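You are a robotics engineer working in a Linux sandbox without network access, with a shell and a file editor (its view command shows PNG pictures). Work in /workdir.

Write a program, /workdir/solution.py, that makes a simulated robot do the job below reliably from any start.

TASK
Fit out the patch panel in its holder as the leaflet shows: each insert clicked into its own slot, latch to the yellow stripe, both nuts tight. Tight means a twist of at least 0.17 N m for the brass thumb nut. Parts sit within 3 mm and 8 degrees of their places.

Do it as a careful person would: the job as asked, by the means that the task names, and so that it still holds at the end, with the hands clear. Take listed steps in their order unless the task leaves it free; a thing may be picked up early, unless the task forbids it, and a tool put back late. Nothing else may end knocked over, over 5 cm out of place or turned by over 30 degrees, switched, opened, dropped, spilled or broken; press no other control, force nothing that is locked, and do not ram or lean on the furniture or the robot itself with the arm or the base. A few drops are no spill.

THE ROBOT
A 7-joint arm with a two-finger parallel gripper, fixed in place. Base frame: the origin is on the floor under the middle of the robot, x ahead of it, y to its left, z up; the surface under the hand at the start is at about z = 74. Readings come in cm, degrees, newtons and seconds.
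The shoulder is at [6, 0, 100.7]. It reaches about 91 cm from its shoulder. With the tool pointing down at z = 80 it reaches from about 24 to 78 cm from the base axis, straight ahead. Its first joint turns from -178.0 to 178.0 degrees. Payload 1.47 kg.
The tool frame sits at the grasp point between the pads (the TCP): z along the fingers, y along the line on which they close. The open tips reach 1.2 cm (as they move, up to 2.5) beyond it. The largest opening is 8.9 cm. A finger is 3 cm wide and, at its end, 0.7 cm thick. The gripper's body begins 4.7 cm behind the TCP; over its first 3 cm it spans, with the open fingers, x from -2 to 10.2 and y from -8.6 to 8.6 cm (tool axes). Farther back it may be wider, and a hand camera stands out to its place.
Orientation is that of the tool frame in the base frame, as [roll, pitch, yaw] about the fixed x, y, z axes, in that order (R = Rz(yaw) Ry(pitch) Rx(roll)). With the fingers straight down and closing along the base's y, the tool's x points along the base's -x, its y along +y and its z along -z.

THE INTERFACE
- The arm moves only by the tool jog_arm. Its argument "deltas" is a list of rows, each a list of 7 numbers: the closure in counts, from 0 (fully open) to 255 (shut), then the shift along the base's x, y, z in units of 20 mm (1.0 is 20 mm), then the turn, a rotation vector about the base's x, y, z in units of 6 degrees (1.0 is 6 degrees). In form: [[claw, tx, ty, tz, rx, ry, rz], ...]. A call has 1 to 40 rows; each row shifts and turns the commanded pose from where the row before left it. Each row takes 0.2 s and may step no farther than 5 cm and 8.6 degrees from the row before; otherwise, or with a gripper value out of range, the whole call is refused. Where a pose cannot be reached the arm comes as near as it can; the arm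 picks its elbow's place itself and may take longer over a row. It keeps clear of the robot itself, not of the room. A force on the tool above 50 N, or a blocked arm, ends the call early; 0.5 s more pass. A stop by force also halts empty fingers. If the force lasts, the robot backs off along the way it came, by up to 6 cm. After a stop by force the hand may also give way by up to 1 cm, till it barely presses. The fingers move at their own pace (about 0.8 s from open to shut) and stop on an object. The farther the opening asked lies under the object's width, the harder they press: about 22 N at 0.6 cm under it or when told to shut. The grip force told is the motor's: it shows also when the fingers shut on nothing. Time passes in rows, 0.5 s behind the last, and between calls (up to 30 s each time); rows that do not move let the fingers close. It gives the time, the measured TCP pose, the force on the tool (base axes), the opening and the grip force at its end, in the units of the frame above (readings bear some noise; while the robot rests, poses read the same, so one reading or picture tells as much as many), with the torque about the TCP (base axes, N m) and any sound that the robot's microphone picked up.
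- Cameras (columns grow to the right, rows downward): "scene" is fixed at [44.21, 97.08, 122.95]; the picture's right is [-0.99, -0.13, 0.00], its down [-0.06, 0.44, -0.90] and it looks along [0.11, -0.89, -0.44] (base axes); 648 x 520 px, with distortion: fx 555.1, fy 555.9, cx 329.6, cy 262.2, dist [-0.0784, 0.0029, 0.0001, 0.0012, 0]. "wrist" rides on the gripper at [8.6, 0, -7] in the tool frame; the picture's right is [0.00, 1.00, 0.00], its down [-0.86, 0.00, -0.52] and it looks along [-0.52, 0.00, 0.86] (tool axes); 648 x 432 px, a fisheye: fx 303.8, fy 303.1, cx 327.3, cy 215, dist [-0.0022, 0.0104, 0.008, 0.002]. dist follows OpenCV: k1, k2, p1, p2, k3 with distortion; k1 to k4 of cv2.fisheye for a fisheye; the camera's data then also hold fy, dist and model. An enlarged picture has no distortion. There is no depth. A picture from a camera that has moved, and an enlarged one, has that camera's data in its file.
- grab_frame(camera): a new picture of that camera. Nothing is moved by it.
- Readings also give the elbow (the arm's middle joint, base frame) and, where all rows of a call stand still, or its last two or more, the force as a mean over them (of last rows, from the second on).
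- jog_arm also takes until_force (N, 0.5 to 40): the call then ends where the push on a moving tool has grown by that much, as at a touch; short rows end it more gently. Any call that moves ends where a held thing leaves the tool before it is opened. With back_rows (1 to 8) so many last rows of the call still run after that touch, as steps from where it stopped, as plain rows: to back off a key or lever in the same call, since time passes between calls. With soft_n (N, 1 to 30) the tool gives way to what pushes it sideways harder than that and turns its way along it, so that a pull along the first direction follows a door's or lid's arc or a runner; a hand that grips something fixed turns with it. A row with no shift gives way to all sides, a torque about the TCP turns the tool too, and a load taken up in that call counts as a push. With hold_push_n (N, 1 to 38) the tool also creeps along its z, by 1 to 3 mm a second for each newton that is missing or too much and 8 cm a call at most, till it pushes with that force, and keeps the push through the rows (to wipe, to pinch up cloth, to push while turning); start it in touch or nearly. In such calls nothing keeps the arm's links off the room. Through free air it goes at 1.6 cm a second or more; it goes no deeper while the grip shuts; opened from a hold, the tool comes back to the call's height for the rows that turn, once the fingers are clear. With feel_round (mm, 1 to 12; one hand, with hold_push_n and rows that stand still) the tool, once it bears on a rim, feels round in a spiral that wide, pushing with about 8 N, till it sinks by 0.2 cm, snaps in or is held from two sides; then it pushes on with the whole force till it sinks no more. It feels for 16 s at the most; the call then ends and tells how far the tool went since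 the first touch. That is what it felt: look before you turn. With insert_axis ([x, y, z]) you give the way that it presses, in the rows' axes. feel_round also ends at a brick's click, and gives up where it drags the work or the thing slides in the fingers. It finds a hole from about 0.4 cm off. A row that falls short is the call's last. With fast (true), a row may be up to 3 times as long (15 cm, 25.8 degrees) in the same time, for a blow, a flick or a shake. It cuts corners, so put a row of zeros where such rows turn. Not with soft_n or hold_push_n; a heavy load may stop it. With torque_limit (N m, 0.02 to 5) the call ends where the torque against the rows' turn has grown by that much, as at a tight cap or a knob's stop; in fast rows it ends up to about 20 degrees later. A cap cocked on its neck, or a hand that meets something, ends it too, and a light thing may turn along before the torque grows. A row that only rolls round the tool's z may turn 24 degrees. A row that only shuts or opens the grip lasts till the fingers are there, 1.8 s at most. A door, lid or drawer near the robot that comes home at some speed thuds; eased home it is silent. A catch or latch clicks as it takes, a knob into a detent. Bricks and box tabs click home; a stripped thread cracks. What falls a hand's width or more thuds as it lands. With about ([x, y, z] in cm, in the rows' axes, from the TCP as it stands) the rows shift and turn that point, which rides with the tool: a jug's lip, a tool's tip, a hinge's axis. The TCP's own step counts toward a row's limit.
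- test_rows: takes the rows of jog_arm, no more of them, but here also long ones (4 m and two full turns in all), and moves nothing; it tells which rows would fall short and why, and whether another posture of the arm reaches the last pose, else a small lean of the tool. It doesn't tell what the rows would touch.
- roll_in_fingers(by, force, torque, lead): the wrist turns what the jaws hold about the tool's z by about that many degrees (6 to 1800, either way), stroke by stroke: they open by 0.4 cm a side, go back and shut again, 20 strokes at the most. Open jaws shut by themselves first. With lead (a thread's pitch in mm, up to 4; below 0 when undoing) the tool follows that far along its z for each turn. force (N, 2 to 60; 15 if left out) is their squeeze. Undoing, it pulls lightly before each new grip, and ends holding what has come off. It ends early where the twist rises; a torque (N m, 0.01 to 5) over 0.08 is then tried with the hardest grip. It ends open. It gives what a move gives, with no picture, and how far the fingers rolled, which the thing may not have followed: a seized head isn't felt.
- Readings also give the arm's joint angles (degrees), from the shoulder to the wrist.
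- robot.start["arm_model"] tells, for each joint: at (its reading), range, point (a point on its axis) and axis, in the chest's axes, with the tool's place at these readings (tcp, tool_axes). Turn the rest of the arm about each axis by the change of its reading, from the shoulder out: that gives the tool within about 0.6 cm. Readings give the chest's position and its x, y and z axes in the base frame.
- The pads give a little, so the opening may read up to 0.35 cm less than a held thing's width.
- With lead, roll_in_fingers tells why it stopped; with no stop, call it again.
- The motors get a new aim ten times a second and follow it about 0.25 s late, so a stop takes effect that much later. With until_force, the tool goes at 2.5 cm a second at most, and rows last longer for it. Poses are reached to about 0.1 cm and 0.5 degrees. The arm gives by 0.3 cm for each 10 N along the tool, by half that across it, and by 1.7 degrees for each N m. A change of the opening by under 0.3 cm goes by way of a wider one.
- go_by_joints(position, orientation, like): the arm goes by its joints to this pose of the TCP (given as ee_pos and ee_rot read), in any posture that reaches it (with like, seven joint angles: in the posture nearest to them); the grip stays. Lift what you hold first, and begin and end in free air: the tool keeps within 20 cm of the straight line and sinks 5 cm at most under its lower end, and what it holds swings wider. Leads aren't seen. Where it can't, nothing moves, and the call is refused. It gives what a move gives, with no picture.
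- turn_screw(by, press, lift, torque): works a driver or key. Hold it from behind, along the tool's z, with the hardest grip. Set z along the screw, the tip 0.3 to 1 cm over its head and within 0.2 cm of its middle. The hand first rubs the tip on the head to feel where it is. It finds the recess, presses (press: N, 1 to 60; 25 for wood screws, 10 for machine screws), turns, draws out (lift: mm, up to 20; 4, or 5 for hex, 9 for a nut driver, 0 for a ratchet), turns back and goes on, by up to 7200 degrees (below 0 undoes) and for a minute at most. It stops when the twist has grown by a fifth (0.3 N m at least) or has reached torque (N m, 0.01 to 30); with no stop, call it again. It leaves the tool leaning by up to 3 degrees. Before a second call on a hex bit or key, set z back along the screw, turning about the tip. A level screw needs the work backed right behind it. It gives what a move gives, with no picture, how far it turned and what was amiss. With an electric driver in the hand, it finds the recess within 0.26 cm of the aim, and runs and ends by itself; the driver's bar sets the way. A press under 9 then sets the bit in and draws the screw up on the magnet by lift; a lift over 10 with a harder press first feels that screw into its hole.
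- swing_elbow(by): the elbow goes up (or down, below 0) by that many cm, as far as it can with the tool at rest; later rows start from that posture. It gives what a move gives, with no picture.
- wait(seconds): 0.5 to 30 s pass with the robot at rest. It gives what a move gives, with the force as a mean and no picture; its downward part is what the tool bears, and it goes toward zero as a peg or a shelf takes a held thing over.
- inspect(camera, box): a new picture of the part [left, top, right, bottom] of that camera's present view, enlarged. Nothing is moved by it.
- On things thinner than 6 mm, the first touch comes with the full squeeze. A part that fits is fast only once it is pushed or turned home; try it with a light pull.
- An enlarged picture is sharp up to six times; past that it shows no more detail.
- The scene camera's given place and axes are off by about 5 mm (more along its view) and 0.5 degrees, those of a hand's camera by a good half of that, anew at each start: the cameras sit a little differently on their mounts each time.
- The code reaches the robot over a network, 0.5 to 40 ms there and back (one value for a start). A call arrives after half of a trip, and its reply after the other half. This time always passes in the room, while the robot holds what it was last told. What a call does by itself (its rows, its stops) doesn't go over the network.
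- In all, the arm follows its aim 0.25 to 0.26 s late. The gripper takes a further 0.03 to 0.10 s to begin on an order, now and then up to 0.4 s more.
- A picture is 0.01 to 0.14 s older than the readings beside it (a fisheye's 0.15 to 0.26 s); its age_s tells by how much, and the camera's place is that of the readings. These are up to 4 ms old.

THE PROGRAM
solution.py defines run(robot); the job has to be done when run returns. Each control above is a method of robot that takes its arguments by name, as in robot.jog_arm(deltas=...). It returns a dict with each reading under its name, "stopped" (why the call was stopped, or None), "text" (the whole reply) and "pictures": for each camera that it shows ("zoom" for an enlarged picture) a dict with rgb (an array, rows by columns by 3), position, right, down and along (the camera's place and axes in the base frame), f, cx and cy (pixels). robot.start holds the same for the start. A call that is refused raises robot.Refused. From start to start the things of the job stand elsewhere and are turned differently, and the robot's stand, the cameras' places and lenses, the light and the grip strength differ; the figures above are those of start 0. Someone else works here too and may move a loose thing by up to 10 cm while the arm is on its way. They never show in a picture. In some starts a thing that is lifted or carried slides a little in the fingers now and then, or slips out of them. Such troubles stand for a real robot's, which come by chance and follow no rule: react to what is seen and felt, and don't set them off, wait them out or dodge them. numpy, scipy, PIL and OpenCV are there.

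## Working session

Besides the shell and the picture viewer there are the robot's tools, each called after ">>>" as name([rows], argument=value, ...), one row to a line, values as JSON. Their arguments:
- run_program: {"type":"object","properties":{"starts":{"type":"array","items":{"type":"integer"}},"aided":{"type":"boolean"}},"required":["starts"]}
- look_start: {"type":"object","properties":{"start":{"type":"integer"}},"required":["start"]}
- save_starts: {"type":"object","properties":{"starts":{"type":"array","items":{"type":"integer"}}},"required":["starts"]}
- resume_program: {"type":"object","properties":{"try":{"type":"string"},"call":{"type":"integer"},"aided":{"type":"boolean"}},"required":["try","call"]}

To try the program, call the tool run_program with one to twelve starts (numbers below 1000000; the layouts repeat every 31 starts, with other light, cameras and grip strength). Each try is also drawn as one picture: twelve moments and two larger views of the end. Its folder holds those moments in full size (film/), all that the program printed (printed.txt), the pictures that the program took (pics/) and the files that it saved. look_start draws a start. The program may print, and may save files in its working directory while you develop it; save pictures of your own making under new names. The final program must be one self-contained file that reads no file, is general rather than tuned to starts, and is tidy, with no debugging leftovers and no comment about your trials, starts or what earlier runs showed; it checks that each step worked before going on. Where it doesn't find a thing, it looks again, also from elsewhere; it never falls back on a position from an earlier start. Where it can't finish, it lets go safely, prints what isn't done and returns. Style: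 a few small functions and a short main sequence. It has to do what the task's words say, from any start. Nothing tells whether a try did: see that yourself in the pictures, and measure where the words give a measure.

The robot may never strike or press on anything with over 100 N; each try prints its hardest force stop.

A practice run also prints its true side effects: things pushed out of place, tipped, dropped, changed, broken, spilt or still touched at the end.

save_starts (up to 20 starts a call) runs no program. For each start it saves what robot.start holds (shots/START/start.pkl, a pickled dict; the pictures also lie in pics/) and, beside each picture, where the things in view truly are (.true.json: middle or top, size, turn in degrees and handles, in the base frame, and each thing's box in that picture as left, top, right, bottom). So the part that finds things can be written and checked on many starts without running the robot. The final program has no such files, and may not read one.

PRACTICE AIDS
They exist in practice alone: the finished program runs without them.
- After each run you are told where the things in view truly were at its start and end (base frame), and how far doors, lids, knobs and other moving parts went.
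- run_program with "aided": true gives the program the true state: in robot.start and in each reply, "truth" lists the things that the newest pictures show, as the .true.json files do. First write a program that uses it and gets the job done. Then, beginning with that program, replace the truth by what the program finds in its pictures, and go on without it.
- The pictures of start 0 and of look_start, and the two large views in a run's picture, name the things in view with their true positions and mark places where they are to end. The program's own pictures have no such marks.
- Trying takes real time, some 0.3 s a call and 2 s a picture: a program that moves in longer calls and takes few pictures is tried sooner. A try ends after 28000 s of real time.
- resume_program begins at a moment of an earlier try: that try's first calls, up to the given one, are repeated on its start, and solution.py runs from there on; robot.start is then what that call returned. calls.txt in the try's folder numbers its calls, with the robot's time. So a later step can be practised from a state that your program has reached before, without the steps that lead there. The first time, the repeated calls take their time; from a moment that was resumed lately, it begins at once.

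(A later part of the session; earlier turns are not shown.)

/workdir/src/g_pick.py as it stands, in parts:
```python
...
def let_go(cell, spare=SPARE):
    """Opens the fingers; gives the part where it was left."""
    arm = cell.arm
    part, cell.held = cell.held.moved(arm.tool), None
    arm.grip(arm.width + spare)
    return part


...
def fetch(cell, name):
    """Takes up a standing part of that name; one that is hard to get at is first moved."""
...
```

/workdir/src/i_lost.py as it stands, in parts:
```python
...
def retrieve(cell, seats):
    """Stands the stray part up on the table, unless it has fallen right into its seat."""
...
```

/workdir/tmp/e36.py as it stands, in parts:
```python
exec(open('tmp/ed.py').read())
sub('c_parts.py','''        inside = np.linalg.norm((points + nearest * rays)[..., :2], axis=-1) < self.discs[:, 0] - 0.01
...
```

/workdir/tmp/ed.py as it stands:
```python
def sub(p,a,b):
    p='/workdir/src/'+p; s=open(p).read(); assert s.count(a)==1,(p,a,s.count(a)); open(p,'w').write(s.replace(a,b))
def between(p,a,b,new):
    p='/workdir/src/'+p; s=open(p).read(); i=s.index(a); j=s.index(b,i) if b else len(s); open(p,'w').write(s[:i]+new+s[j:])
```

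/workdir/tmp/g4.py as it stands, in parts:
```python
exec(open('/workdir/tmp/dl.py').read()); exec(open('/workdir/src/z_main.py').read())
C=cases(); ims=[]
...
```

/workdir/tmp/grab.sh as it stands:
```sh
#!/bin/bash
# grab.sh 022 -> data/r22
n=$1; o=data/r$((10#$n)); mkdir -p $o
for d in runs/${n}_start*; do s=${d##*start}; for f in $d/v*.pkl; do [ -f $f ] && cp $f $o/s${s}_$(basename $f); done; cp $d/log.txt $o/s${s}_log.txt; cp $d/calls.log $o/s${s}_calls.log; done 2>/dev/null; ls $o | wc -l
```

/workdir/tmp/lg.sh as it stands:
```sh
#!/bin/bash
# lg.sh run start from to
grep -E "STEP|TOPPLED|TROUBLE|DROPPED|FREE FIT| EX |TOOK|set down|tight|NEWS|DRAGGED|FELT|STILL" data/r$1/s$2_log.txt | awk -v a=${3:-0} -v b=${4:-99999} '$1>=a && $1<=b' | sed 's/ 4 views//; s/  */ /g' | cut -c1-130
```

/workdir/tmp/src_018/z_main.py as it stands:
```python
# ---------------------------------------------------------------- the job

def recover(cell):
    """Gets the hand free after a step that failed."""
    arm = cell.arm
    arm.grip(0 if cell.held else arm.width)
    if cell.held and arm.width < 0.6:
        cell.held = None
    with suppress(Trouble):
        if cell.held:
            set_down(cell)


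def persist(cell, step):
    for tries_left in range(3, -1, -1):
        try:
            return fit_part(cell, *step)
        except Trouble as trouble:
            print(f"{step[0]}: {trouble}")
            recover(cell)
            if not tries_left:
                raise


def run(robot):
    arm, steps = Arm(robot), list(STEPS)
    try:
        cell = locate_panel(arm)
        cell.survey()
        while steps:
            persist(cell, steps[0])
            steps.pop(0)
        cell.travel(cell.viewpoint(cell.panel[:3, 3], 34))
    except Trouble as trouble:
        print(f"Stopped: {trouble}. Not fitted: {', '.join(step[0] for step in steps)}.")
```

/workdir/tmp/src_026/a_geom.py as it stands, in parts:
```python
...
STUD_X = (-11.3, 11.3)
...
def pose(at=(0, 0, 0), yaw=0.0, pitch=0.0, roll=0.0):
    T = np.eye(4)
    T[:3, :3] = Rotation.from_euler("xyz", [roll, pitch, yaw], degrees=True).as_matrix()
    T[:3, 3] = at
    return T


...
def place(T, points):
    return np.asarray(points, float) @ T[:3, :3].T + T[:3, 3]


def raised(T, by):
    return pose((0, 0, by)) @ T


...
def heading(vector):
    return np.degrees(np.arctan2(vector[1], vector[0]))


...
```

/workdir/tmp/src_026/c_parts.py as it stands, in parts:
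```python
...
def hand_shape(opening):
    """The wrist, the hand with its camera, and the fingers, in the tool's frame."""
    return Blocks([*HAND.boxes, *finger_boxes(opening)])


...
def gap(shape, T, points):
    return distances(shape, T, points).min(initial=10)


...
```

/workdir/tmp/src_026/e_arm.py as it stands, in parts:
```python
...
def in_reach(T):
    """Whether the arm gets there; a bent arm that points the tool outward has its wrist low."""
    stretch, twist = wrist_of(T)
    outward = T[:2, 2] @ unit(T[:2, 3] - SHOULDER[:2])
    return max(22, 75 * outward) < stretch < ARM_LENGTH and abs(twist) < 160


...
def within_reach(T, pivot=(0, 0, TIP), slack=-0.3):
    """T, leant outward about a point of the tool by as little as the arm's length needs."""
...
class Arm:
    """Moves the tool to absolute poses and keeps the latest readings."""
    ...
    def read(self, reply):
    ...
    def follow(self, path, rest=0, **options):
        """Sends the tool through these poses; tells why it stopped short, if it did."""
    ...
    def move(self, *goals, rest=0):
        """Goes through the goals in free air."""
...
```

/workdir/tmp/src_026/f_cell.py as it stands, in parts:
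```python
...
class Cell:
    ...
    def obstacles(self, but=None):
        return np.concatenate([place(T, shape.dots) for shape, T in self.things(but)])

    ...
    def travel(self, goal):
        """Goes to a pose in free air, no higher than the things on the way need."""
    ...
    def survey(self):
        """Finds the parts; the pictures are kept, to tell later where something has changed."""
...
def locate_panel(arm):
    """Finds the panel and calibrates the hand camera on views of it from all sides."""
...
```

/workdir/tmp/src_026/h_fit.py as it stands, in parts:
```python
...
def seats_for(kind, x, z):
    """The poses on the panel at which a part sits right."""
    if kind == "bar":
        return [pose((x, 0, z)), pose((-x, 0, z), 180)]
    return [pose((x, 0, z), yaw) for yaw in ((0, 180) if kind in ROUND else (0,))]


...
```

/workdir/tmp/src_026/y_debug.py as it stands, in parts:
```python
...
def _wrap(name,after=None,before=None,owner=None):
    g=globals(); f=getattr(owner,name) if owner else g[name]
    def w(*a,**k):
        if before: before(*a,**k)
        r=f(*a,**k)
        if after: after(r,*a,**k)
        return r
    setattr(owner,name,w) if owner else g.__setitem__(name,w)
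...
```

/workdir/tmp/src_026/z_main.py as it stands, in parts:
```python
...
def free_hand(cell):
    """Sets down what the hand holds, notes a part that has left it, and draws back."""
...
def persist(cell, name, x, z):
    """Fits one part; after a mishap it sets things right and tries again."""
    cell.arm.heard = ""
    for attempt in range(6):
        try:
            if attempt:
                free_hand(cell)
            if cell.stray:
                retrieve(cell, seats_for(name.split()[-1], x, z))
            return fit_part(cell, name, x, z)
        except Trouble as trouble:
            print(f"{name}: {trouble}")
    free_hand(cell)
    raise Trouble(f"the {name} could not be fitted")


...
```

>>> run_program(starts=[221,222,224,226,227,228,231,232], aided=true)

```text
start 221: the program ran to its end; ended at 1261 s after 576 calls; force stops 0; side effects: none; picture: runs/030_start221/film.png
truly, at the start (base frame, cm): cable bar middle [56.8, -27.4, 74.5], turned -127.0 degrees; long spacer middle [81.7, -23.7, 75.8], turned 153.0 degrees; long spacer middle [46.5, -22.9, 75.8], turned -178.0 degrees; blue keystone jack middle [72.7, -29.4, 75.6], turned 155.0 degrees; yellow keystone jack middle [70.5, -35.8, 75.6], turned 96.0 degrees; blank insert middle [53.3, -22.4, 75.2], turned 25.0 degrees; red keystone jack middle [77.6, -13.6, 75.6], turned -120.0 degrees; green keystone jack middle [49.7, -50.7, 75.6], turned 105.0 degrees; white keystone jack middle [46.0, -56.4, 75.6], turned -176.0 degrees; blank insert middle [59.1, -14.0, 75.2], turned 70.0 degrees; orange keystone jack middle [49.4, -12.3, 75.6], turned 111.0 degrees; brass thumb nut middle [67.0, -4.9, 74.7], turned -118.0 degrees; brass thumb nut middle [35.5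, -21.5, 74.7], turned -2.0 degrees
truly, at the end (base frame, cm): cable bar middle [66.2, -29.3, 80.3], turned -135.0 degrees; long spacer middle [58.1, -37.3, 78.0], turned 45.0 degrees; long spacer middle [74.2, -21.4, 78.0], turned -171.0 degrees; blue keystone jack middle [72.4, -23.3, 77.0], turned -135.0 degrees; yellow keystone jack middle [70.6, -25.0, 77.0], turned -135.0 degrees; blank insert middle [68.8, -26.8, 76.6], turned -135.0 degrees; red keystone jack middle [67.1, -28.5, 77.0], turned -135.0 degrees; green keystone jack middle [65.3, -30.3, 77.0], turned -135.0 degrees; white keystone jack middle [63.5, -32.1, 77.0], turned -135.0 degrees; blank insert middle [61.7, -33.8, 76.6], turned -136.0 degrees; orange keystone jack middle [60.0, -35.6, 77.0], turned -135.0 degrees; brass thumb nut middle [58.1, -37.3, 81.5], turned -177.0 degrees; brass thumb nut middle [74.1, -21.4, 81.5], turned 160.0 degrees; patch panel middle [66.1, -29.3, 78.6], turned -135.0 degrees; patch panel leaflet middle [79.9, -50.6, 87.3], turned -145.0 degrees; first orange patch plug latch middle [40.8, -58.8, 75.0], turned to -0.0 degrees (shut 0.0, open 8.0)
truly, parts that move: first orange patch plug latch turns from 0 (shut) to 8 (open) degrees: -0 at the start, -0 to -0 on the way, -0 at the end
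green jack: the fingers are empty
blank: the fingers are empty
calls 576 sim 1260.7 real 2217 cpu 394 MB 387

start 222: the program ran to its end; ended at 1159 s after 547 calls; force stops 0; side effects: none; picture: runs/030_start222/film.png
truly, at the start (base frame, cm): cable bar middle [57.2, 14.0, 74.5], turned -90.0 degrees; long spacer middle [51.9, 24.6, 75.8], turned 96.0 degrees; long spacer middle [61.6, 11.1, 75.8], turned -104.0 degrees; blue keystone jack middle [69.1, -6.3, 75.6], turned -16.0 degrees; yellow keystone jack middle [75.4, 22.7, 75.6], turned 4.0 degrees; blank insert middle [60.7, 31.6, 75.2], turned 18.0 degrees; red keystone jack middle [60.6, -1.0, 75.6], turned 13.0 degrees; green keystone jack middle [75.0, -5.5, 75.6], turned -58.0 degrees; white keystone jack middle [72.5, -0.8, 75.6], turned -72.0 degrees; blank insert middle [55.7, 33.1, 75.2], turned 111.0 degrees; orange keystone jack middle [44.7, 12.9, 75.6], turned 143.0 degrees; brass thumb nut middle [65.3, 38.2, 74.7], turned 63.0 degrees; brass thumb nut middle [64.6, -5.9, 74.7], turned 113.0 degrees
truly, at the end (base frame, cm): cable bar middle [67.5, 16.1, 80.3], turned -90.0 degrees; long spacer middle [67.4, 4.8, 78.0], turned 102.0 degrees; long spacer middle [67.6, 27.4, 78.0], turned -105.0 degrees; blue keystone jack middle [67.6, 24.8, 77.0], turned -91.0 degrees; yellow keystone jack middle [67.6, 22.3, 77.0], turned -90.0 degrees; blank insert middle [67.6, 19.8, 76.6], turned -91.0 degrees; red keystone jack middle [67.6, 17.3, 77.0], turned -90.0 degrees; green keystone jack middle [67.6, 14.8, 77.0], turned -91.0 degrees; white keystone jack middle [67.6, 12.3, 77.0], turned -90.0 degrees; blank insert middle [67.6, 9.8, 76.6], turned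 -90.0 degrees; orange keystone jack middle [67.5, 7.3, 77.0], turned -90.0 degrees; brass thumb nut middle [67.5, 27.4, 81.5], turned -19.0 degrees; brass thumb nut middle [67.4, 4.8, 81.5], turned -55.0 degrees; patch panel middle [67.5, 16.1, 78.6], turned -90.0 degrees; patch panel leaflet middle [88.8, 16.0, 87.3], turned -90.0 degrees; first orange patch plug latch middle [70.5, -22.7, 75.0], turned to -0.0 degrees (shut 0.0, open 8.0)
truly, parts that move: first orange patch plug latch turns from 0 (shut) to 8 (open) degrees: -0 at the start, -0 to -0 on the way, -0 at the end
yellow jack: the fingers are empty
orange jack: the fingers are empty
blank: the fingers are empty
nut: the fingers are empty
nut: the fingers are empty
calls 547 sim 1158.8 real 2108 cpu 393 MB 383

start 224: the program ran to its end; ended at 1327 s after 648 calls; force stops 0; side effects: none; picture: runs/030_start224/film.png
truly, at the start (base frame, cm): cable bar middle [50.7, 61.3, 74.5], turned -2.0 degrees; long spacer middle [49.9, 40.6, 75.8], turned 111.0 degrees; long spacer middle [55.1, 3.7, 75.8], turned 67.0 degrees; blue keystone jack middle [46.6, 23.7, 75.6], turned -126.0 degrees; yellow keystone jack middle [51.8, 51.0, 75.6], turned -93.0 degrees; blank insert middle [51.3, 9.7, 75.2], turned 85.0 degrees; red keystone jack middle [40.5, 28.8, 75.6], turned 167.0 degrees; green keystone jack middle [69.7, 5.4, 75.6], turned 78.0 degrees; white keystone jack middle [63.4, 1.3, 75.6], turned 41.0 degrees; blank insert middle [47.7, 35.2, 75.2], turned 104.0 degrees; orange keystone jack middle [43.6, 52.6, 75.6], turned -150.0 degrees; brass thumb nut middle [55.1, 28.2, 74.7], turned -66.0 degrees; brass thumb nut middle [62.3, 11.2, 74.7], turned 82.0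 degrees; orange patch lead middle [54.5, -12.3, 74.3]; first orange patch plug middle [64.1, -7.7, 74.5], turned -90.0 degrees; second orange patch plug middle [64.1, -16.9, 74.5], turned -90.0 degrees
truly, at the end (base frame, cm): cable bar middle [62.6, 30.9, 80.3], turned -90.0 degrees; long spacer middle [62.5, 42.3, 78.0], turned 146.0 degrees; long spacer middle [62.5, 19.7, 78.0], turned 101.0 degrees; blue keystone jack middle [62.6, 39.7, 77.0], turned -90.0 degrees; yellow keystone jack middle [62.6, 37.2, 77.0], turned -91.0 degrees; blank insert middle [62.6, 24.7, 76.6], turned -90.0 degrees; red keystone jack middle [62.6, 32.2, 77.0], turned -90.0 degrees; green keystone jack middle [62.6, 29.7, 77.0], turned -90.0 degrees; white keystone jack middle [62.6, 27.2, 77.0], turned -90.0 degrees; blank insert middle [62.6, 34.7, 76.6], turned -90.0 degrees; orange keystone jack middle [62.6, 22.2, 77.0], turned -90.0 degrees; brass thumb nut middle [62.5, 42.3, 81.5], turned -141.0 degrees; brass thumb nut middle [62.5, 19.7, 81.5], turned 46.0 degrees; patch panel middle [62.5, 31.0, 78.6], turned -90.0 degrees; patch panel leaflet middle [86.5, 29.7, 87.3], turned -95.0 degrees; first orange patch plug latch middle [65.5, -7.7, 75.0], turned to -0.0 degrees (shut 0.0, open 8.0)
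truly, parts that move: first orange patch plug latch turns from 0 (shut) to 8 (open) degrees: -0 at the start, -0 to -0 on the way, -0 at the end
red jack: the fingers are empty
yellow jack: the fingers are empty
blank: the fingers are empty
blank: the fingers are empty
spacer: the fingers are empty
calls 648 sim 1327.5 real 2138 cpu 323 MB 386

start 226: the program ran to its end; ended at 924 s after 455 calls; force stops 0; side effects: none; picture: runs/030_start226/film.png
truly, at the start (base frame, cm): cable bar middle [53.2, 22.4, 74.5], turned 112.0 degrees; long spacer middle [51.2, 5.5, 75.8], turned -49.0 degrees; long spacer middle [42.2, 1.3, 75.8], turned 44.0 degrees; blue keystone jack middle [64.5, -2.8, 75.6], turned 24.0 degrees; yellow keystone jack middle [43.0, 7.7, 75.6], turned 155.0 degrees; blank insert middle [69.6, 19.6, 75.2], turned 127.0 degrees; red keystone jack middle [56.2, 38.8, 75.6], turned 110.0 degrees; green keystone jack middle [57.0, 3.6, 75.6], turned 142.0 degrees; white keystone jack middle [67.5, 28.5, 75.6], turned 69.0 degrees; blank insert middle [43.2, 39.5, 75.2], turned -142.0 degrees; orange keystone jack middle [69.2, 44.5, 75.6], turned -4.0 degrees; brass thumb nut middle [76.7, 39.5, 74.7], turned -72.0 degrees; brass thumb nut middle [72.0, 12.4, 74.7], turned -77.0 degrees; orange patch lead middle [54.5, -27.3, 74.3]; first orange patch plug middle [64.1, -22.7, 74.5], turned -90.0 degrees; first orange patch plug latch middle [65.5, -22.7, 75.0], turned to -0.0 degrees (shut 0.0, open 8.0)
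truly, at the end (base frame, cm): cable bar middle [62.6, 16.0, 80.3], turned 90.0 degrees; long spacer middle [62.5, 4.7, 78.0], turned -38.0 degrees; long spacer middle [62.6, 27.3, 78.0], turned 55.0 degrees; blue keystone jack middle [62.6, 24.7, 77.0], turned -90.0 degrees; yellow keystone jack middle [62.6, 22.2, 77.0], turned -90.0 degrees; blank insert middle [62.6, 19.7, 76.6], turned -90.0 degrees; red keystone jack middle [62.6, 17.2, 77.0], turned -90.0 degrees; green keystone jack middle [62.6, 14.7, 77.0], turned -90.0 degrees; white keystone jack middle [62.6, 12.2, 77.0], turned -92.0 degrees; blank insert middle [62.6, 9.7, 76.6], turned -90.0 degrees; orange keystone jack middle [62.6, 7.2, 77.0], turned -90.0 degrees; brass thumb nut middle [62.5, 4.7, 81.5], turned -51.0 degrees; brass thumb nut middle [62.5, 27.3, 81.5], turned -87.0 degrees; patch panel middle [62.5, 16.0, 78.6], turned -90.0 degrees; patch panel leaflet middle [86.6, 9.6, 87.3], turned -85.0 degrees; first orange patch plug latch middle [65.5, -22.7, 75.0], turned to -0.0 degrees (shut 0.0, open 8.0)
truly, parts that move: first orange patch plug latch turns from 0 (shut) to 8 (open) degrees: -0 at the start, -0 to -0 on the way, -0 at the end
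calls 455 sim 923.9 real 1707 cpu 261 MB 299

start 227: the program ran to its end; ended at 845 s after 426 calls; force stops 0; side effects: none; picture: runs/030_start227/film.png
truly, at the start (base frame, cm): cable bar middle [53.7, 8.3, 74.5], turned -86.0 degrees; long spacer middle [40.1, 14.9, 75.8], turned 1.0 degrees; long spacer middle [58.0, 0.6, 75.8], turned -17.0 degrees; blue keystone jack middle [66.8, -22.0, 75.6], turned -58.0 degrees; yellow keystone jack middle [69.7, 22.2, 75.6], turned 14.0 degrees; blank insert middle [71.3, -23.0, 75.2], turned 118.0 degrees; red keystone jack middle [37.0, 10.7, 75.6], turned 14.0 degrees; green keystone jack middle [44.9, 1.0, 75.6], turned -36.0 degrees; white keystone jack middle [60.2, -6.5, 75.6], turned 102.0 degrees; blank insert middle [49.3, 17.3, 75.2], turned 107.0 degrees; orange keystone jack middle [57.5, 34.9, 75.6], turned 136.0 degrees; brass thumb nut middle [44.4, 6.3, 74.7], turned 38.0 degrees; brass thumb nut middle [63.0, -15.7, 74.7], turned 59.0 degrees; patch panel middle [62.5, 11.0, 78.6], turned -90.0 degrees
truly, at the end (base frame, cm): cable bar middle [62.5, 11.1, 80.3], turned -90.0 degrees; long spacer middle [62.6, 22.4, 78.0], turned -19.0 degrees; long spacer middle [62.5, -0.3, 78.0], turned -105.0 degrees; blue keystone jack middle [62.6, 19.8, 77.0], turned -90.0 degrees; yellow keystone jack middle [62.6, 17.3, 77.0], turned -90.0 degrees; blank insert middle [62.6, 4.8, 76.6], turned -90.0 degrees; red keystone jack middle [62.6, 12.3, 77.0], turned -90.0 degrees; green keystone jack middle [62.6, 9.8, 77.0], turned -90.0 degrees; white keystone jack middle [62.6, 7.3, 77.0], turned -90.0 degrees; blank insert middle [62.6, 14.8, 76.6], turned -90.0 degrees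; orange keystone jack middle [62.6, 2.3, 77.0], turned -90.0 degrees; brass thumb nut middle [62.5, -0.2, 81.5], turned -2.0 degrees; brass thumb nut middle [62.5, 22.4, 81.5], turned -118.0 degrees; patch panel middle [62.5, 11.1, 78.6], turned -90.0 degrees; patch panel leaflet middle [85.9, 0.5, 87.3], turned -87.0 degrees; first orange patch plug latch middle [65.5, -27.7, 75.0], turned to -0.0 degrees (shut 0.0, open 8.0)
truly, parts that move: first orange patch plug latch turns from 0 (shut) to 8 (open) degrees: -0 at the start, -0 to -0 on the way, -0 at the end
orange jack: the fingers are empty
calls 426 sim 845.4 real 1609 cpu 209 MB 380

start 228: the program ran to its end; ended at 1334 s after 614 calls; force stops 0; side effects: none; picture: runs/030_start228/film.png
truly, at the start (base frame, cm): cable bar middle [58.4, -3.5, 74.5], turned -20.0 degrees; long spacer middle [60.6, 28.7, 75.8], turned 154.0 degrees; long spacer middle [62.4, 9.4, 75.8], turned 177.0 degrees; blue keystone jack middle [58.2, 19.9, 75.6], turned 39.0 degrees; yellow keystone jack middle [47.1, 17.5, 75.6], turned -102.0 degrees; blank insert middle [71.0, -12.7, 75.2], turned 111.0 degrees; red keystone jack middle [57.4, 41.4, 75.6], turned 101.0 degrees; green keystone jack middle [76.8, 14.6, 75.6], turned -177.0 degrees; white keystone jack middle [73.1, -1.6, 75.6], turned -29.0 degrees; blank insert middle [55.0, 47.0, 75.2], turned -168.0 degrees; orange keystone jack middle [59.3, 34.5, 75.6], turned 146.0 degrees; brass thumb nut middle [67.9, 42.5, 74.7], turned -22.0 degrees; brass thumb nut middle [72.9, 6.2, 74.7], turned -18.0 degrees; patch panel middle [67.5, 21.0, 78.6], turned -90.0 degrees
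truly, at the end (base frame, cm): cable bar middle [67.6, 21.0, 80.3], turned 90.0 degrees; long spacer middle [67.5, 32.3, 78.0], turned 117.0 degrees; long spacer middle [67.5, 9.7, 78.0], turned 85.0 degrees; blue keystone jack middle [67.6, 29.8, 77.0], turned -90.0 degrees; yellow keystone jack middle [67.6, 27.3, 77.0], turned -90.0 degrees; blank insert middle [67.6, 24.8, 76.6], turned -90.0 degrees; red keystone jack middle [67.6, 22.3, 77.0], turned -90.0 degrees; green keystone jack middle [67.6, 19.8, 77.0], turned -90.0 degrees; white keystone jack middle [67.6, 17.3, 77.0], turned -91.0 degrees; blank insert middle [67.6, 14.8, 76.6], turned -90.0 degrees; orange keystone jack middle [67.6, 12.3, 77.0], turned -90.0 degrees; brass thumb nut middle [67.5, 9.8, 81.5], turned -101.0 degrees; brass thumb nut middle [67.5, 32.4, 81.5], turned 68.0 degrees; patch panel middle [67.5, 21.1, 78.6], turned -90.0 degrees; patch panel leaflet middle [92.6, 21.7, 87.3], turned -93.0 degrees; first orange patch plug latch middle [70.5, -17.7, 75.0], turned to -0.0 degrees (shut 0.0, open 8.0)
truly, parts that move: first orange patch plug latch turns from 0 (shut) to 8 (open) degrees: -0 at the start, -0 to -0 on the way, -0 at the end; second orange patch plug latch turns from 0 (shut) to 8 (open) degrees: -0 at the start, -0 to -0 on the way, -0 at the end
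bar: the fingers are empty
bar: the fingers are empty
bar: the fingers are empty
bar: the fingers touched something beside the bar
bar: the fingers are empty
calls 614 sim 1333.8 real 2234 cpu 356 MB 322

start 231: the program ran to its end; ended at 1297 s after 595 calls; force stops 0; side effects: none; picture: runs/030_start231/film.png
truly, at the start (base frame, cm): cable bar middle [42.4, 28.5, 74.5], turned -72.0 degrees; long spacer middle [67.3, 36.2, 75.8], turned -49.0 degrees; long spacer middle [54.5, 12.0, 75.8], turned 39.0 degrees; blue keystone jack middle [49.8, 23.2, 75.6], turned 158.0 degrees; yellow keystone jack middle [56.4, 47.6, 75.6], turned -33.0 degrees; blank insert middle [61.7, -0.7, 75.2], turned 119.0 degrees; red keystone jack middle [54.3, 20.1, 75.6], turned 76.0 degrees; green keystone jack middle [56.2, 6.6, 75.6], turned -30.0 degrees; white keystone jack middle [68.7, 7.4, 75.6], turned -99.0 degrees; blank insert middle [52.8, 35.2, 75.2], turned 4.0 degrees; orange keystone jack middle [54.0, 27.5, 75.6], turned 130.0 degrees; brass thumb nut middle [66.7, 44.0, 74.7], turned -18.0 degrees; brass thumb nut middle [65.7, -7.3, 74.7], turned 141.0 degrees; orange patch lead middle [54.5, -17.3, 74.3]; first orange patch plug middle [64.1, -12.7, 74.5], turned -90.0 degrees; second orange patch plug middle [64.1, -21.9, 74.5], turned -90.0 degrees
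truly, at the end (base frame, cm): cable bar middle [62.5, 26.0, 80.3], turned -90.0 degrees; long spacer middle [62.5, 14.7, 78.0], turned -120.0 degrees; long spacer middle [62.6, 37.3, 78.0], turned -20.0 degrees; blue keystone jack middle [62.6, 34.7, 77.0], turned -90.0 degrees; yellow keystone jack middle [62.6, 32.2, 77.0], turned -91.0 degrees; blank insert middle [62.6, 19.7, 76.6], turned -90.0 degrees; red keystone jack middle [62.6, 27.2, 77.0], turned -90.0 degrees; green keystone jack middle [62.6, 24.7, 77.0], turned -90.0 degrees; white keystone jack middle [62.6, 22.2, 77.0], turned -91.0 degrees; blank insert middle [62.6, 29.7, 76.6], turned -90.0 degrees; orange keystone jack middle [62.6, 17.2, 77.0], turned -90.0 degrees; brass thumb nut middle [62.5, 14.7, 81.5], turned -36.0 degrees; brass thumb nut middle [62.5, 37.3, 81.5], turned -10.0 degrees; patch panel middle [62.5, 26.0, 78.6], turned -90.0 degrees; patch panel leaflet middle [85.2, 23.1, 87.3], turned -100.0 degrees; first orange patch plug latch middle [65.5, -12.7, 75.0], turned to -0.0 degrees (shut 0.0, open 8.0)
truly, parts that move: first orange patch plug latch turns from 0 (shut) to 8 (open) degrees: -0 at the start, -0 to -0 on the way, -0 at the end
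orange jack: the fingers are empty
blank: the fingers are empty
blank: the fingers are empty
spacer: the fingers are empty
calls 595 sim 1297.0 real 2217 cpu 381 MB 383

start 232: the program ran to its end; ended at 945 s after 484 calls; force stops 0; side effects: none; picture: runs/030_start232/film.png
truly, at the start (base frame, cm): cable bar middle [53.5, 17.3, 74.5], turned -90.0 degrees; long spacer middle [63.3, 33.5, 75.8], turned -108.0 degrees; long spacer middle [74.0, -13.0, 75.8], turned 57.0 degrees; blue keystone jack middle [45.0, 18.5, 75.6], turned 81.0 degrees; yellow keystone jack middle [48.8, 11.1, 75.6], turned -79.0 degrees; blank insert middle [68.5, -0.2, 75.2], turned -127.0 degrees; red keystone jack middle [55.7, -2.6, 75.6], turned -179.0 degrees; green keystone jack middle [36.6, -3.7, 75.6], turned 135.0 degrees; white keystone jack middle [41.3, 8.7, 75.6], turned -18.0 degrees; blank insert middle [60.4, 44.9, 75.2], turned 55.0 degrees; orange keystone jack middle [57.4, 16.2, 75.6], turned 60.0 degrees; brass thumb nut middle [71.9, 34.7, 74.7], turned -29.0 degrees; brass thumb nut middle [50.8, -16.2, 74.7], turned 140.0 degrees; orange patch lead middle [54.5, -27.3, 74.3]; first orange patch plug middle [64.1, -22.7, 74.5], turned -90.0 degrees; second orange patch plug middle [64.1, -31.9, 74.5], turned -90.0 degrees
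truly, at the end (base frame, cm): cable bar middle [62.5, 16.0, 80.3], turned -90.0 degrees; long spacer middle [62.6, 27.4, 78.0], turned -126.0 degrees; long spacer middle [62.4, 4.7, 78.0], turned 98.0 degrees; blue keystone jack middle [62.6, 24.8, 77.0], turned -90.0 degrees; yellow keystone jack middle [62.6, 22.3, 77.0], turned -90.0 degrees; blank insert middle [62.6, 19.8, 76.6], turned -90.0 degrees; red keystone jack middle [62.6, 17.3, 77.0], turned -90.0 degrees; green keystone jack middle [62.6, 14.8, 77.0], turned -90.0 degrees; white keystone jack middle [62.6, 12.3, 77.0], turned -90.0 degrees; blank insert middle [62.6, 9.8, 76.6], turned -90.0 degrees; orange keystone jack middle [62.6, 7.3, 77.0], turned -90.0 degrees; brass thumb nut middle [62.5, 4.8, 81.5], turned -96.0 degrees; brass thumb nut middle [62.5, 27.4, 81.5], turned -21.0 degrees; patch panel middle [62.5, 16.1, 78.6], turned -90.0 degrees; patch panel leaflet middle [88.3, 15.6, 87.3], turned -98.0 degrees; first orange patch plug latch middle [65.5, -22.7, 75.0], turned to -0.0 degrees (shut 0.0, open 8.0)
truly, parts that move: first orange patch plug latch turns from 0 (shut) to 8 (open) degrees: -0 at the start, -0 to -0 on the way, -0 at the end
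red jack: the fingers are empty
calls 484 sim 945.5 real 1777 cpu 262 MB 377
```

```bash
cd /workdir; tmp/grab.sh 030; grep -c "NO ROLL" data/r30/*_log.txt | tr '\n' ' '; echo; tmp/lg.sh 30 228 | awk '/STEP bar/{p=1} p' | head -50; for s in 221 222 224 231; do echo == $s; grep -E "DROPPED|TROUBLE|DRAGGED| EX " data/r30/s${s}_log.txt | sed 's/  */ /g' | cut -c1-90 | head -24; done
```

```text
386
data/r30/s221_log.txt:1 data/r30/s222_log.txt:1 data/r30/s224_log.txt:1 data/r30/s226_log.txt:1 data/r30/s227_log.txt:1 data/r30/s228_log.txt:1 data/r30/s231_log.txt:1 data/r30/s232_log.txt:1 
 237 459 STEP bar -11.3
 245 474 TROUBLE the fingers are empty
 250 484 NEWS [0.1, -19.9] []
 259 506 EX [5.8, -13.5] None None
 262 521 NEWS [0.0, 0.1] [[-17.8, 22.4]]
 272 550 EX [-17.8, 22.4] None None
 275 567 NEWS [21.1, -19.8] [[21.1, -19.1], [22.5, -14.0], [24.8, -8.1]]
 284 589 FREE FIT [24.7, -8.2, -1.8] tilt 1 m 0.72 w 1408
 284 589 EX [21.1, -19.1] bar ([0.13, 0.04, -0.05], 0.6, 'tilt', 0)
 284 589 STEP bar -11.3
 293 626 DROPPED bar any row 15 of 17
 294 628 TROUBLE the fingers are empty
 299 636 NEWS [21.1, -19.8] [[21.4, -18.2], [23.0, -12.8], [25.9, -4.2]]
 308 658 FREE FIT [24.7, -7.2, -1.7] tilt 0 m 0.76 w 1397
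 308 658 EX [21.4, -18.2] bar ([0.03, 0.07, 0.05], 0.2, 'tilt', 0)
 308 658 STEP bar -11.3
 319 697 DROPPED bar late row 16 of 17
 320 699 TROUBLE the fingers are empty
 325 705 NEWS [21.0, 0.2] [[12.5, -6.4], [7.0, -5.8], [3.5, -5.7]]
 333 726 FREE FIT [0.9, -5.7, -1.8] tilt 0 m 0.67 w 1413
 333 726 EX [12.5, -6.4] bar ([0.05, 0.02, -0.02], 0.6, 'tilt', 0)
 333 726 STEP bar -11.3
 342 761 TROUBLE the fingers touched something beside the bar
 351 776 FREE FIT [0.9, -5.7, -1.8] tilt 1 m 0.68 w 1488
 351 776 EX [12.2, -6.2] bar ([0.05, 0.04, -0.0], 0.7, 'tilt', 0)
 351 776 STEP bar -11.3
 363 812 TROUBLE the fingers are empty
 368 823 NEWS [21.0, 0.2] [[13.5, -4.7], [5.4, -4.6], [2.5, -4.5]]
 376 844 FREE FIT [1.6, -4.0, -3.2] tilt 85 m 0.43 w 952
 376 844 EX [13.5, -4.7] bar ([0.05, 0.15, 0.07], -0.1, 'tilt', 90)
 376 844 TOOK cost inf lean [0.0, -0.0, 0.0]
 385 888 DRAGGED [1.4, -4.3, -1.5] to [1.4, -7.3, -1.5] ([-2.25, 0.15, 0.27], 0.9, 'tilt', 0)
 396 913 EX [12.7, -7.4] None None
 399 928 NEWS [21.0, 0.2] [[13.3, -5.3], [11.0, 27.6], [5.6, -5.2]]
 407 949 FREE FIT [1.5, -5.0, -1.8] tilt 1 m 0.71 w 1380
 407 949 EX [13.3, -5.3] bar ([0.05, 0.01, -0.02], 0.4, 'tilt', 0)
 407 949 STEP bar -11.3
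 416 1003 DRAGGED [1.6, -5.0, -1.7] to [1.6, -8.0, -1.7] ([-0.05, -0.12, 0.07], -1.5, 'tilt', 0)
 439 1032 STEP nut -11.3
 520 1164 tight True 0.16
 522 1165 STEP nut 11.3
 534 1202 set down [-24.0, -12.1, -1.5] tilt 0.14 ([0.1, -0.02, 0.06], 64.5, 'tilt', 0)
 611 1325 tight True 0.18
== 221
 187 495 DROPPED green jack late row 20 of 21
 188 496 TROUBLE the fingers are empty
 201 528 EX [14.1, 7.7] green jack ([0.04, 0.04, 0.21], 179.9, 'tilt', 90)
 229 613 EX [24.0, -6.0] green jack ([0.05, 0.0, 0.03], 0.6, 'tilt', 0)
 258 684 TROUBLE the fingers are empty
 271 715 EX [-2.5, -12.8] blank ([0.09, -0.03, 0.04], 50.5, 'tilt', 90)
 298 789 EX [-3.0, -24.0] blank ([0.05, 0.01, 0.06], -0.0, 'tilt', 0)
== 222
 74 195 TROUBLE the fingers are empty
 87 225 EX [-20.8, -7.1] yellow jack ([0.05, 0.02, 0.04], 0.3, 'tilt', 0)
 129 348 DROPPED orange jack late row 16 of 21
 130 350 TROUBLE the fingers are empty
 143 378 EX [7.8, -5.2] orange jack ([-0.04, 0.03, 0.11], -0.4, 'tilt', 0)
 228 574 DROPPED blank late row 17 of 17
 229 576 TROUBLE the fingers are empty
 243 608 EX [-3.8, 0.1] blank ([0.02, -0.05, 0.01], -0.1, 'tilt', 23)
 331 771 DROPPED nut late row 24 of 29
 332 772 TROUBLE the fingers are empty
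 346 803 EX [0.3, -5.4] nut ([-0.01, -0.0, 0.03], -112.3, 'tilt', 40)
 353 837 TROUBLE the fingers are empty
 363 855 EX [0.3, -5.5] nut ([0.06, 0.01, 0.04], -104.0, 'tilt', 0)
== 224
 47 104 TROUBLE the fingers are empty
 61 134 EX [1.5, -18.7] red jack ([-0.05, 0.01, 0.08], -0.2, 'tilt', 0)
 89 214 TROUBLE the fingers are empty
 102 247 EX [0.1, -14.7] yellow jack ([0.03, 0.16, 0.08], 19.2, 'tilt', 90)
 130 334 EX [2.9, -20.9] yellow jack ([-0.04, -0.03, 0.13], -0.2, 'tilt', 0)
 258 589 DROPPED blank late row 25 of 28
 259 591 TROUBLE the fingers are empty
 273 620 EX [10.3, -8.8] blank ([-0.04, 0.06, 0.18], -179.6, 'tilt', 116)
 282 663 TROUBLE the fingers are empty
 296 692 EX [8.7, -5.6] blank ([-0.02, -0.04, 0.07], -19.7, 'tilt', 90)
 322 764 EX [9.0, -9.1] blank ([-0.04, 0.01, 0.12], -0.4, 'tilt', 0)
 352 826 DROPPED spacer late row 3 of 8
 353 828 TROUBLE the fingers are empty
 366 861 EX [-11.3, -10.4] spacer ([-0.03, -0.05, 0.15], 180.0, 'tilt', 90)
 392 926 EX [-12.0, -8.9] spacer ([0.04, 0.03, -0.0], 48.5, 'tilt', 0)
== 231
 103 230 TROUBLE the fingers are empty
 117 264 EX [9.5, 0.8] orange jack ([-0.07, -0.02, -0.03], -0.8, 'tilt', 0)
 145 343 EX [6.1, -8.9] orange jack ([-0.06, 0.0, 0.1], -0.2, 'tilt', 0)
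 212 491 DROPPED blank late row 15 of 15
 213 492 TROUBLE the fingers are empty
 226 526 EX [-5.0, -10.4] blank ([-0.22, -0.01, 0.08], -169.1, 'tilt', 90)
 249 600 EX [-9.0, -12.0] blank ([-0.05, 0.0, 0.14], 0.3, 'tilt', 0)
 273 678 DROPPED blank late row 31 of 31
 274 680 TROUBLE the fingers are empty
 288 716 EX [-2.9, 9.5] blank ([-0.11, 0.06, 0.09], -55.4, 'tilt', 90)
 313 797 EX [-3.2, -9.0] blank ([-0.09, 0.02, 0.1], 0.4, 'tilt', 0)
 340 859 DROPPED spacer late row 6 of 11
 341 861 TROUBLE the fingers are empty
 354 893 EX [4.1, -5.0] spacer ([-0.05, -0.01, -0.03], 106.3, 'tilt', 0)
```

```bash
cd /workdir; python - <<'E'
exec(open('tmp/ed.py').read())
sub('z_main.py','for attempt in range(6):','for attempt in range(8):')
E
cat > tmp/x_bar.py <<'E'

# ---- practice only: the bar is dropped from a rolled hand, again and again
_rng=np.random.default_rng()
def _bar(): return [(t['centre'],t.get('tilt')) for t in _G['truth'] if 'cable bar' in t['name']]
_wrap('topple',lambda r,c,p:print('toppled',_bar(),c.arm.reply['stopped']))
def _run(robot):
    arm=Arm(robot); cell=locate_panel(arm); cell.survey(); seats=seats_for('bar',STUD_X[0],3.6)
    for n in range(3):
        try:
            fetch(cell,'bar'); others=cell.obstacles(); best=(-1,None)
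            for u,v,yaw,roll in product(range(-15,16,3),range(-24,-14,3),(60,90,120,240,270,300),(66,-66)):
                T=pose(place(cell.panel,(u,v,4.0)),heading(cell.panel[:3,0])+yaw,0,180-roll)
                if in_reach(T) and in_reach(raised(T,6)) and gap(hand_shape(3.0),T,others)>1:
                    room=gap(cell.held.shape,raised(T,-4.5)@cell.held.pose,others)
                    if room>best[0]: best=(room,T)
            T=best[1]; cell.travel(raised(T,6)); arm.move(T,rest=2)
            cell.stray=let_go(cell,1.5)
            arm.follow([arm.aim@pose((0,0,-4.5))],rest=2); arm.move(within_reach(raised(arm.aim,5)))
            print('dropped, room %.1f'%best[0],_bar())
            retrieve(cell,seats)
            print('retrieved',_bar())
        except Trouble as t:
            print('trouble',t); free_hand(cell)
            if cell.stray: retrieve(cell,seats)
E
./build.sh tmp/x_bar.py
```

```text
1798 solution.py
```

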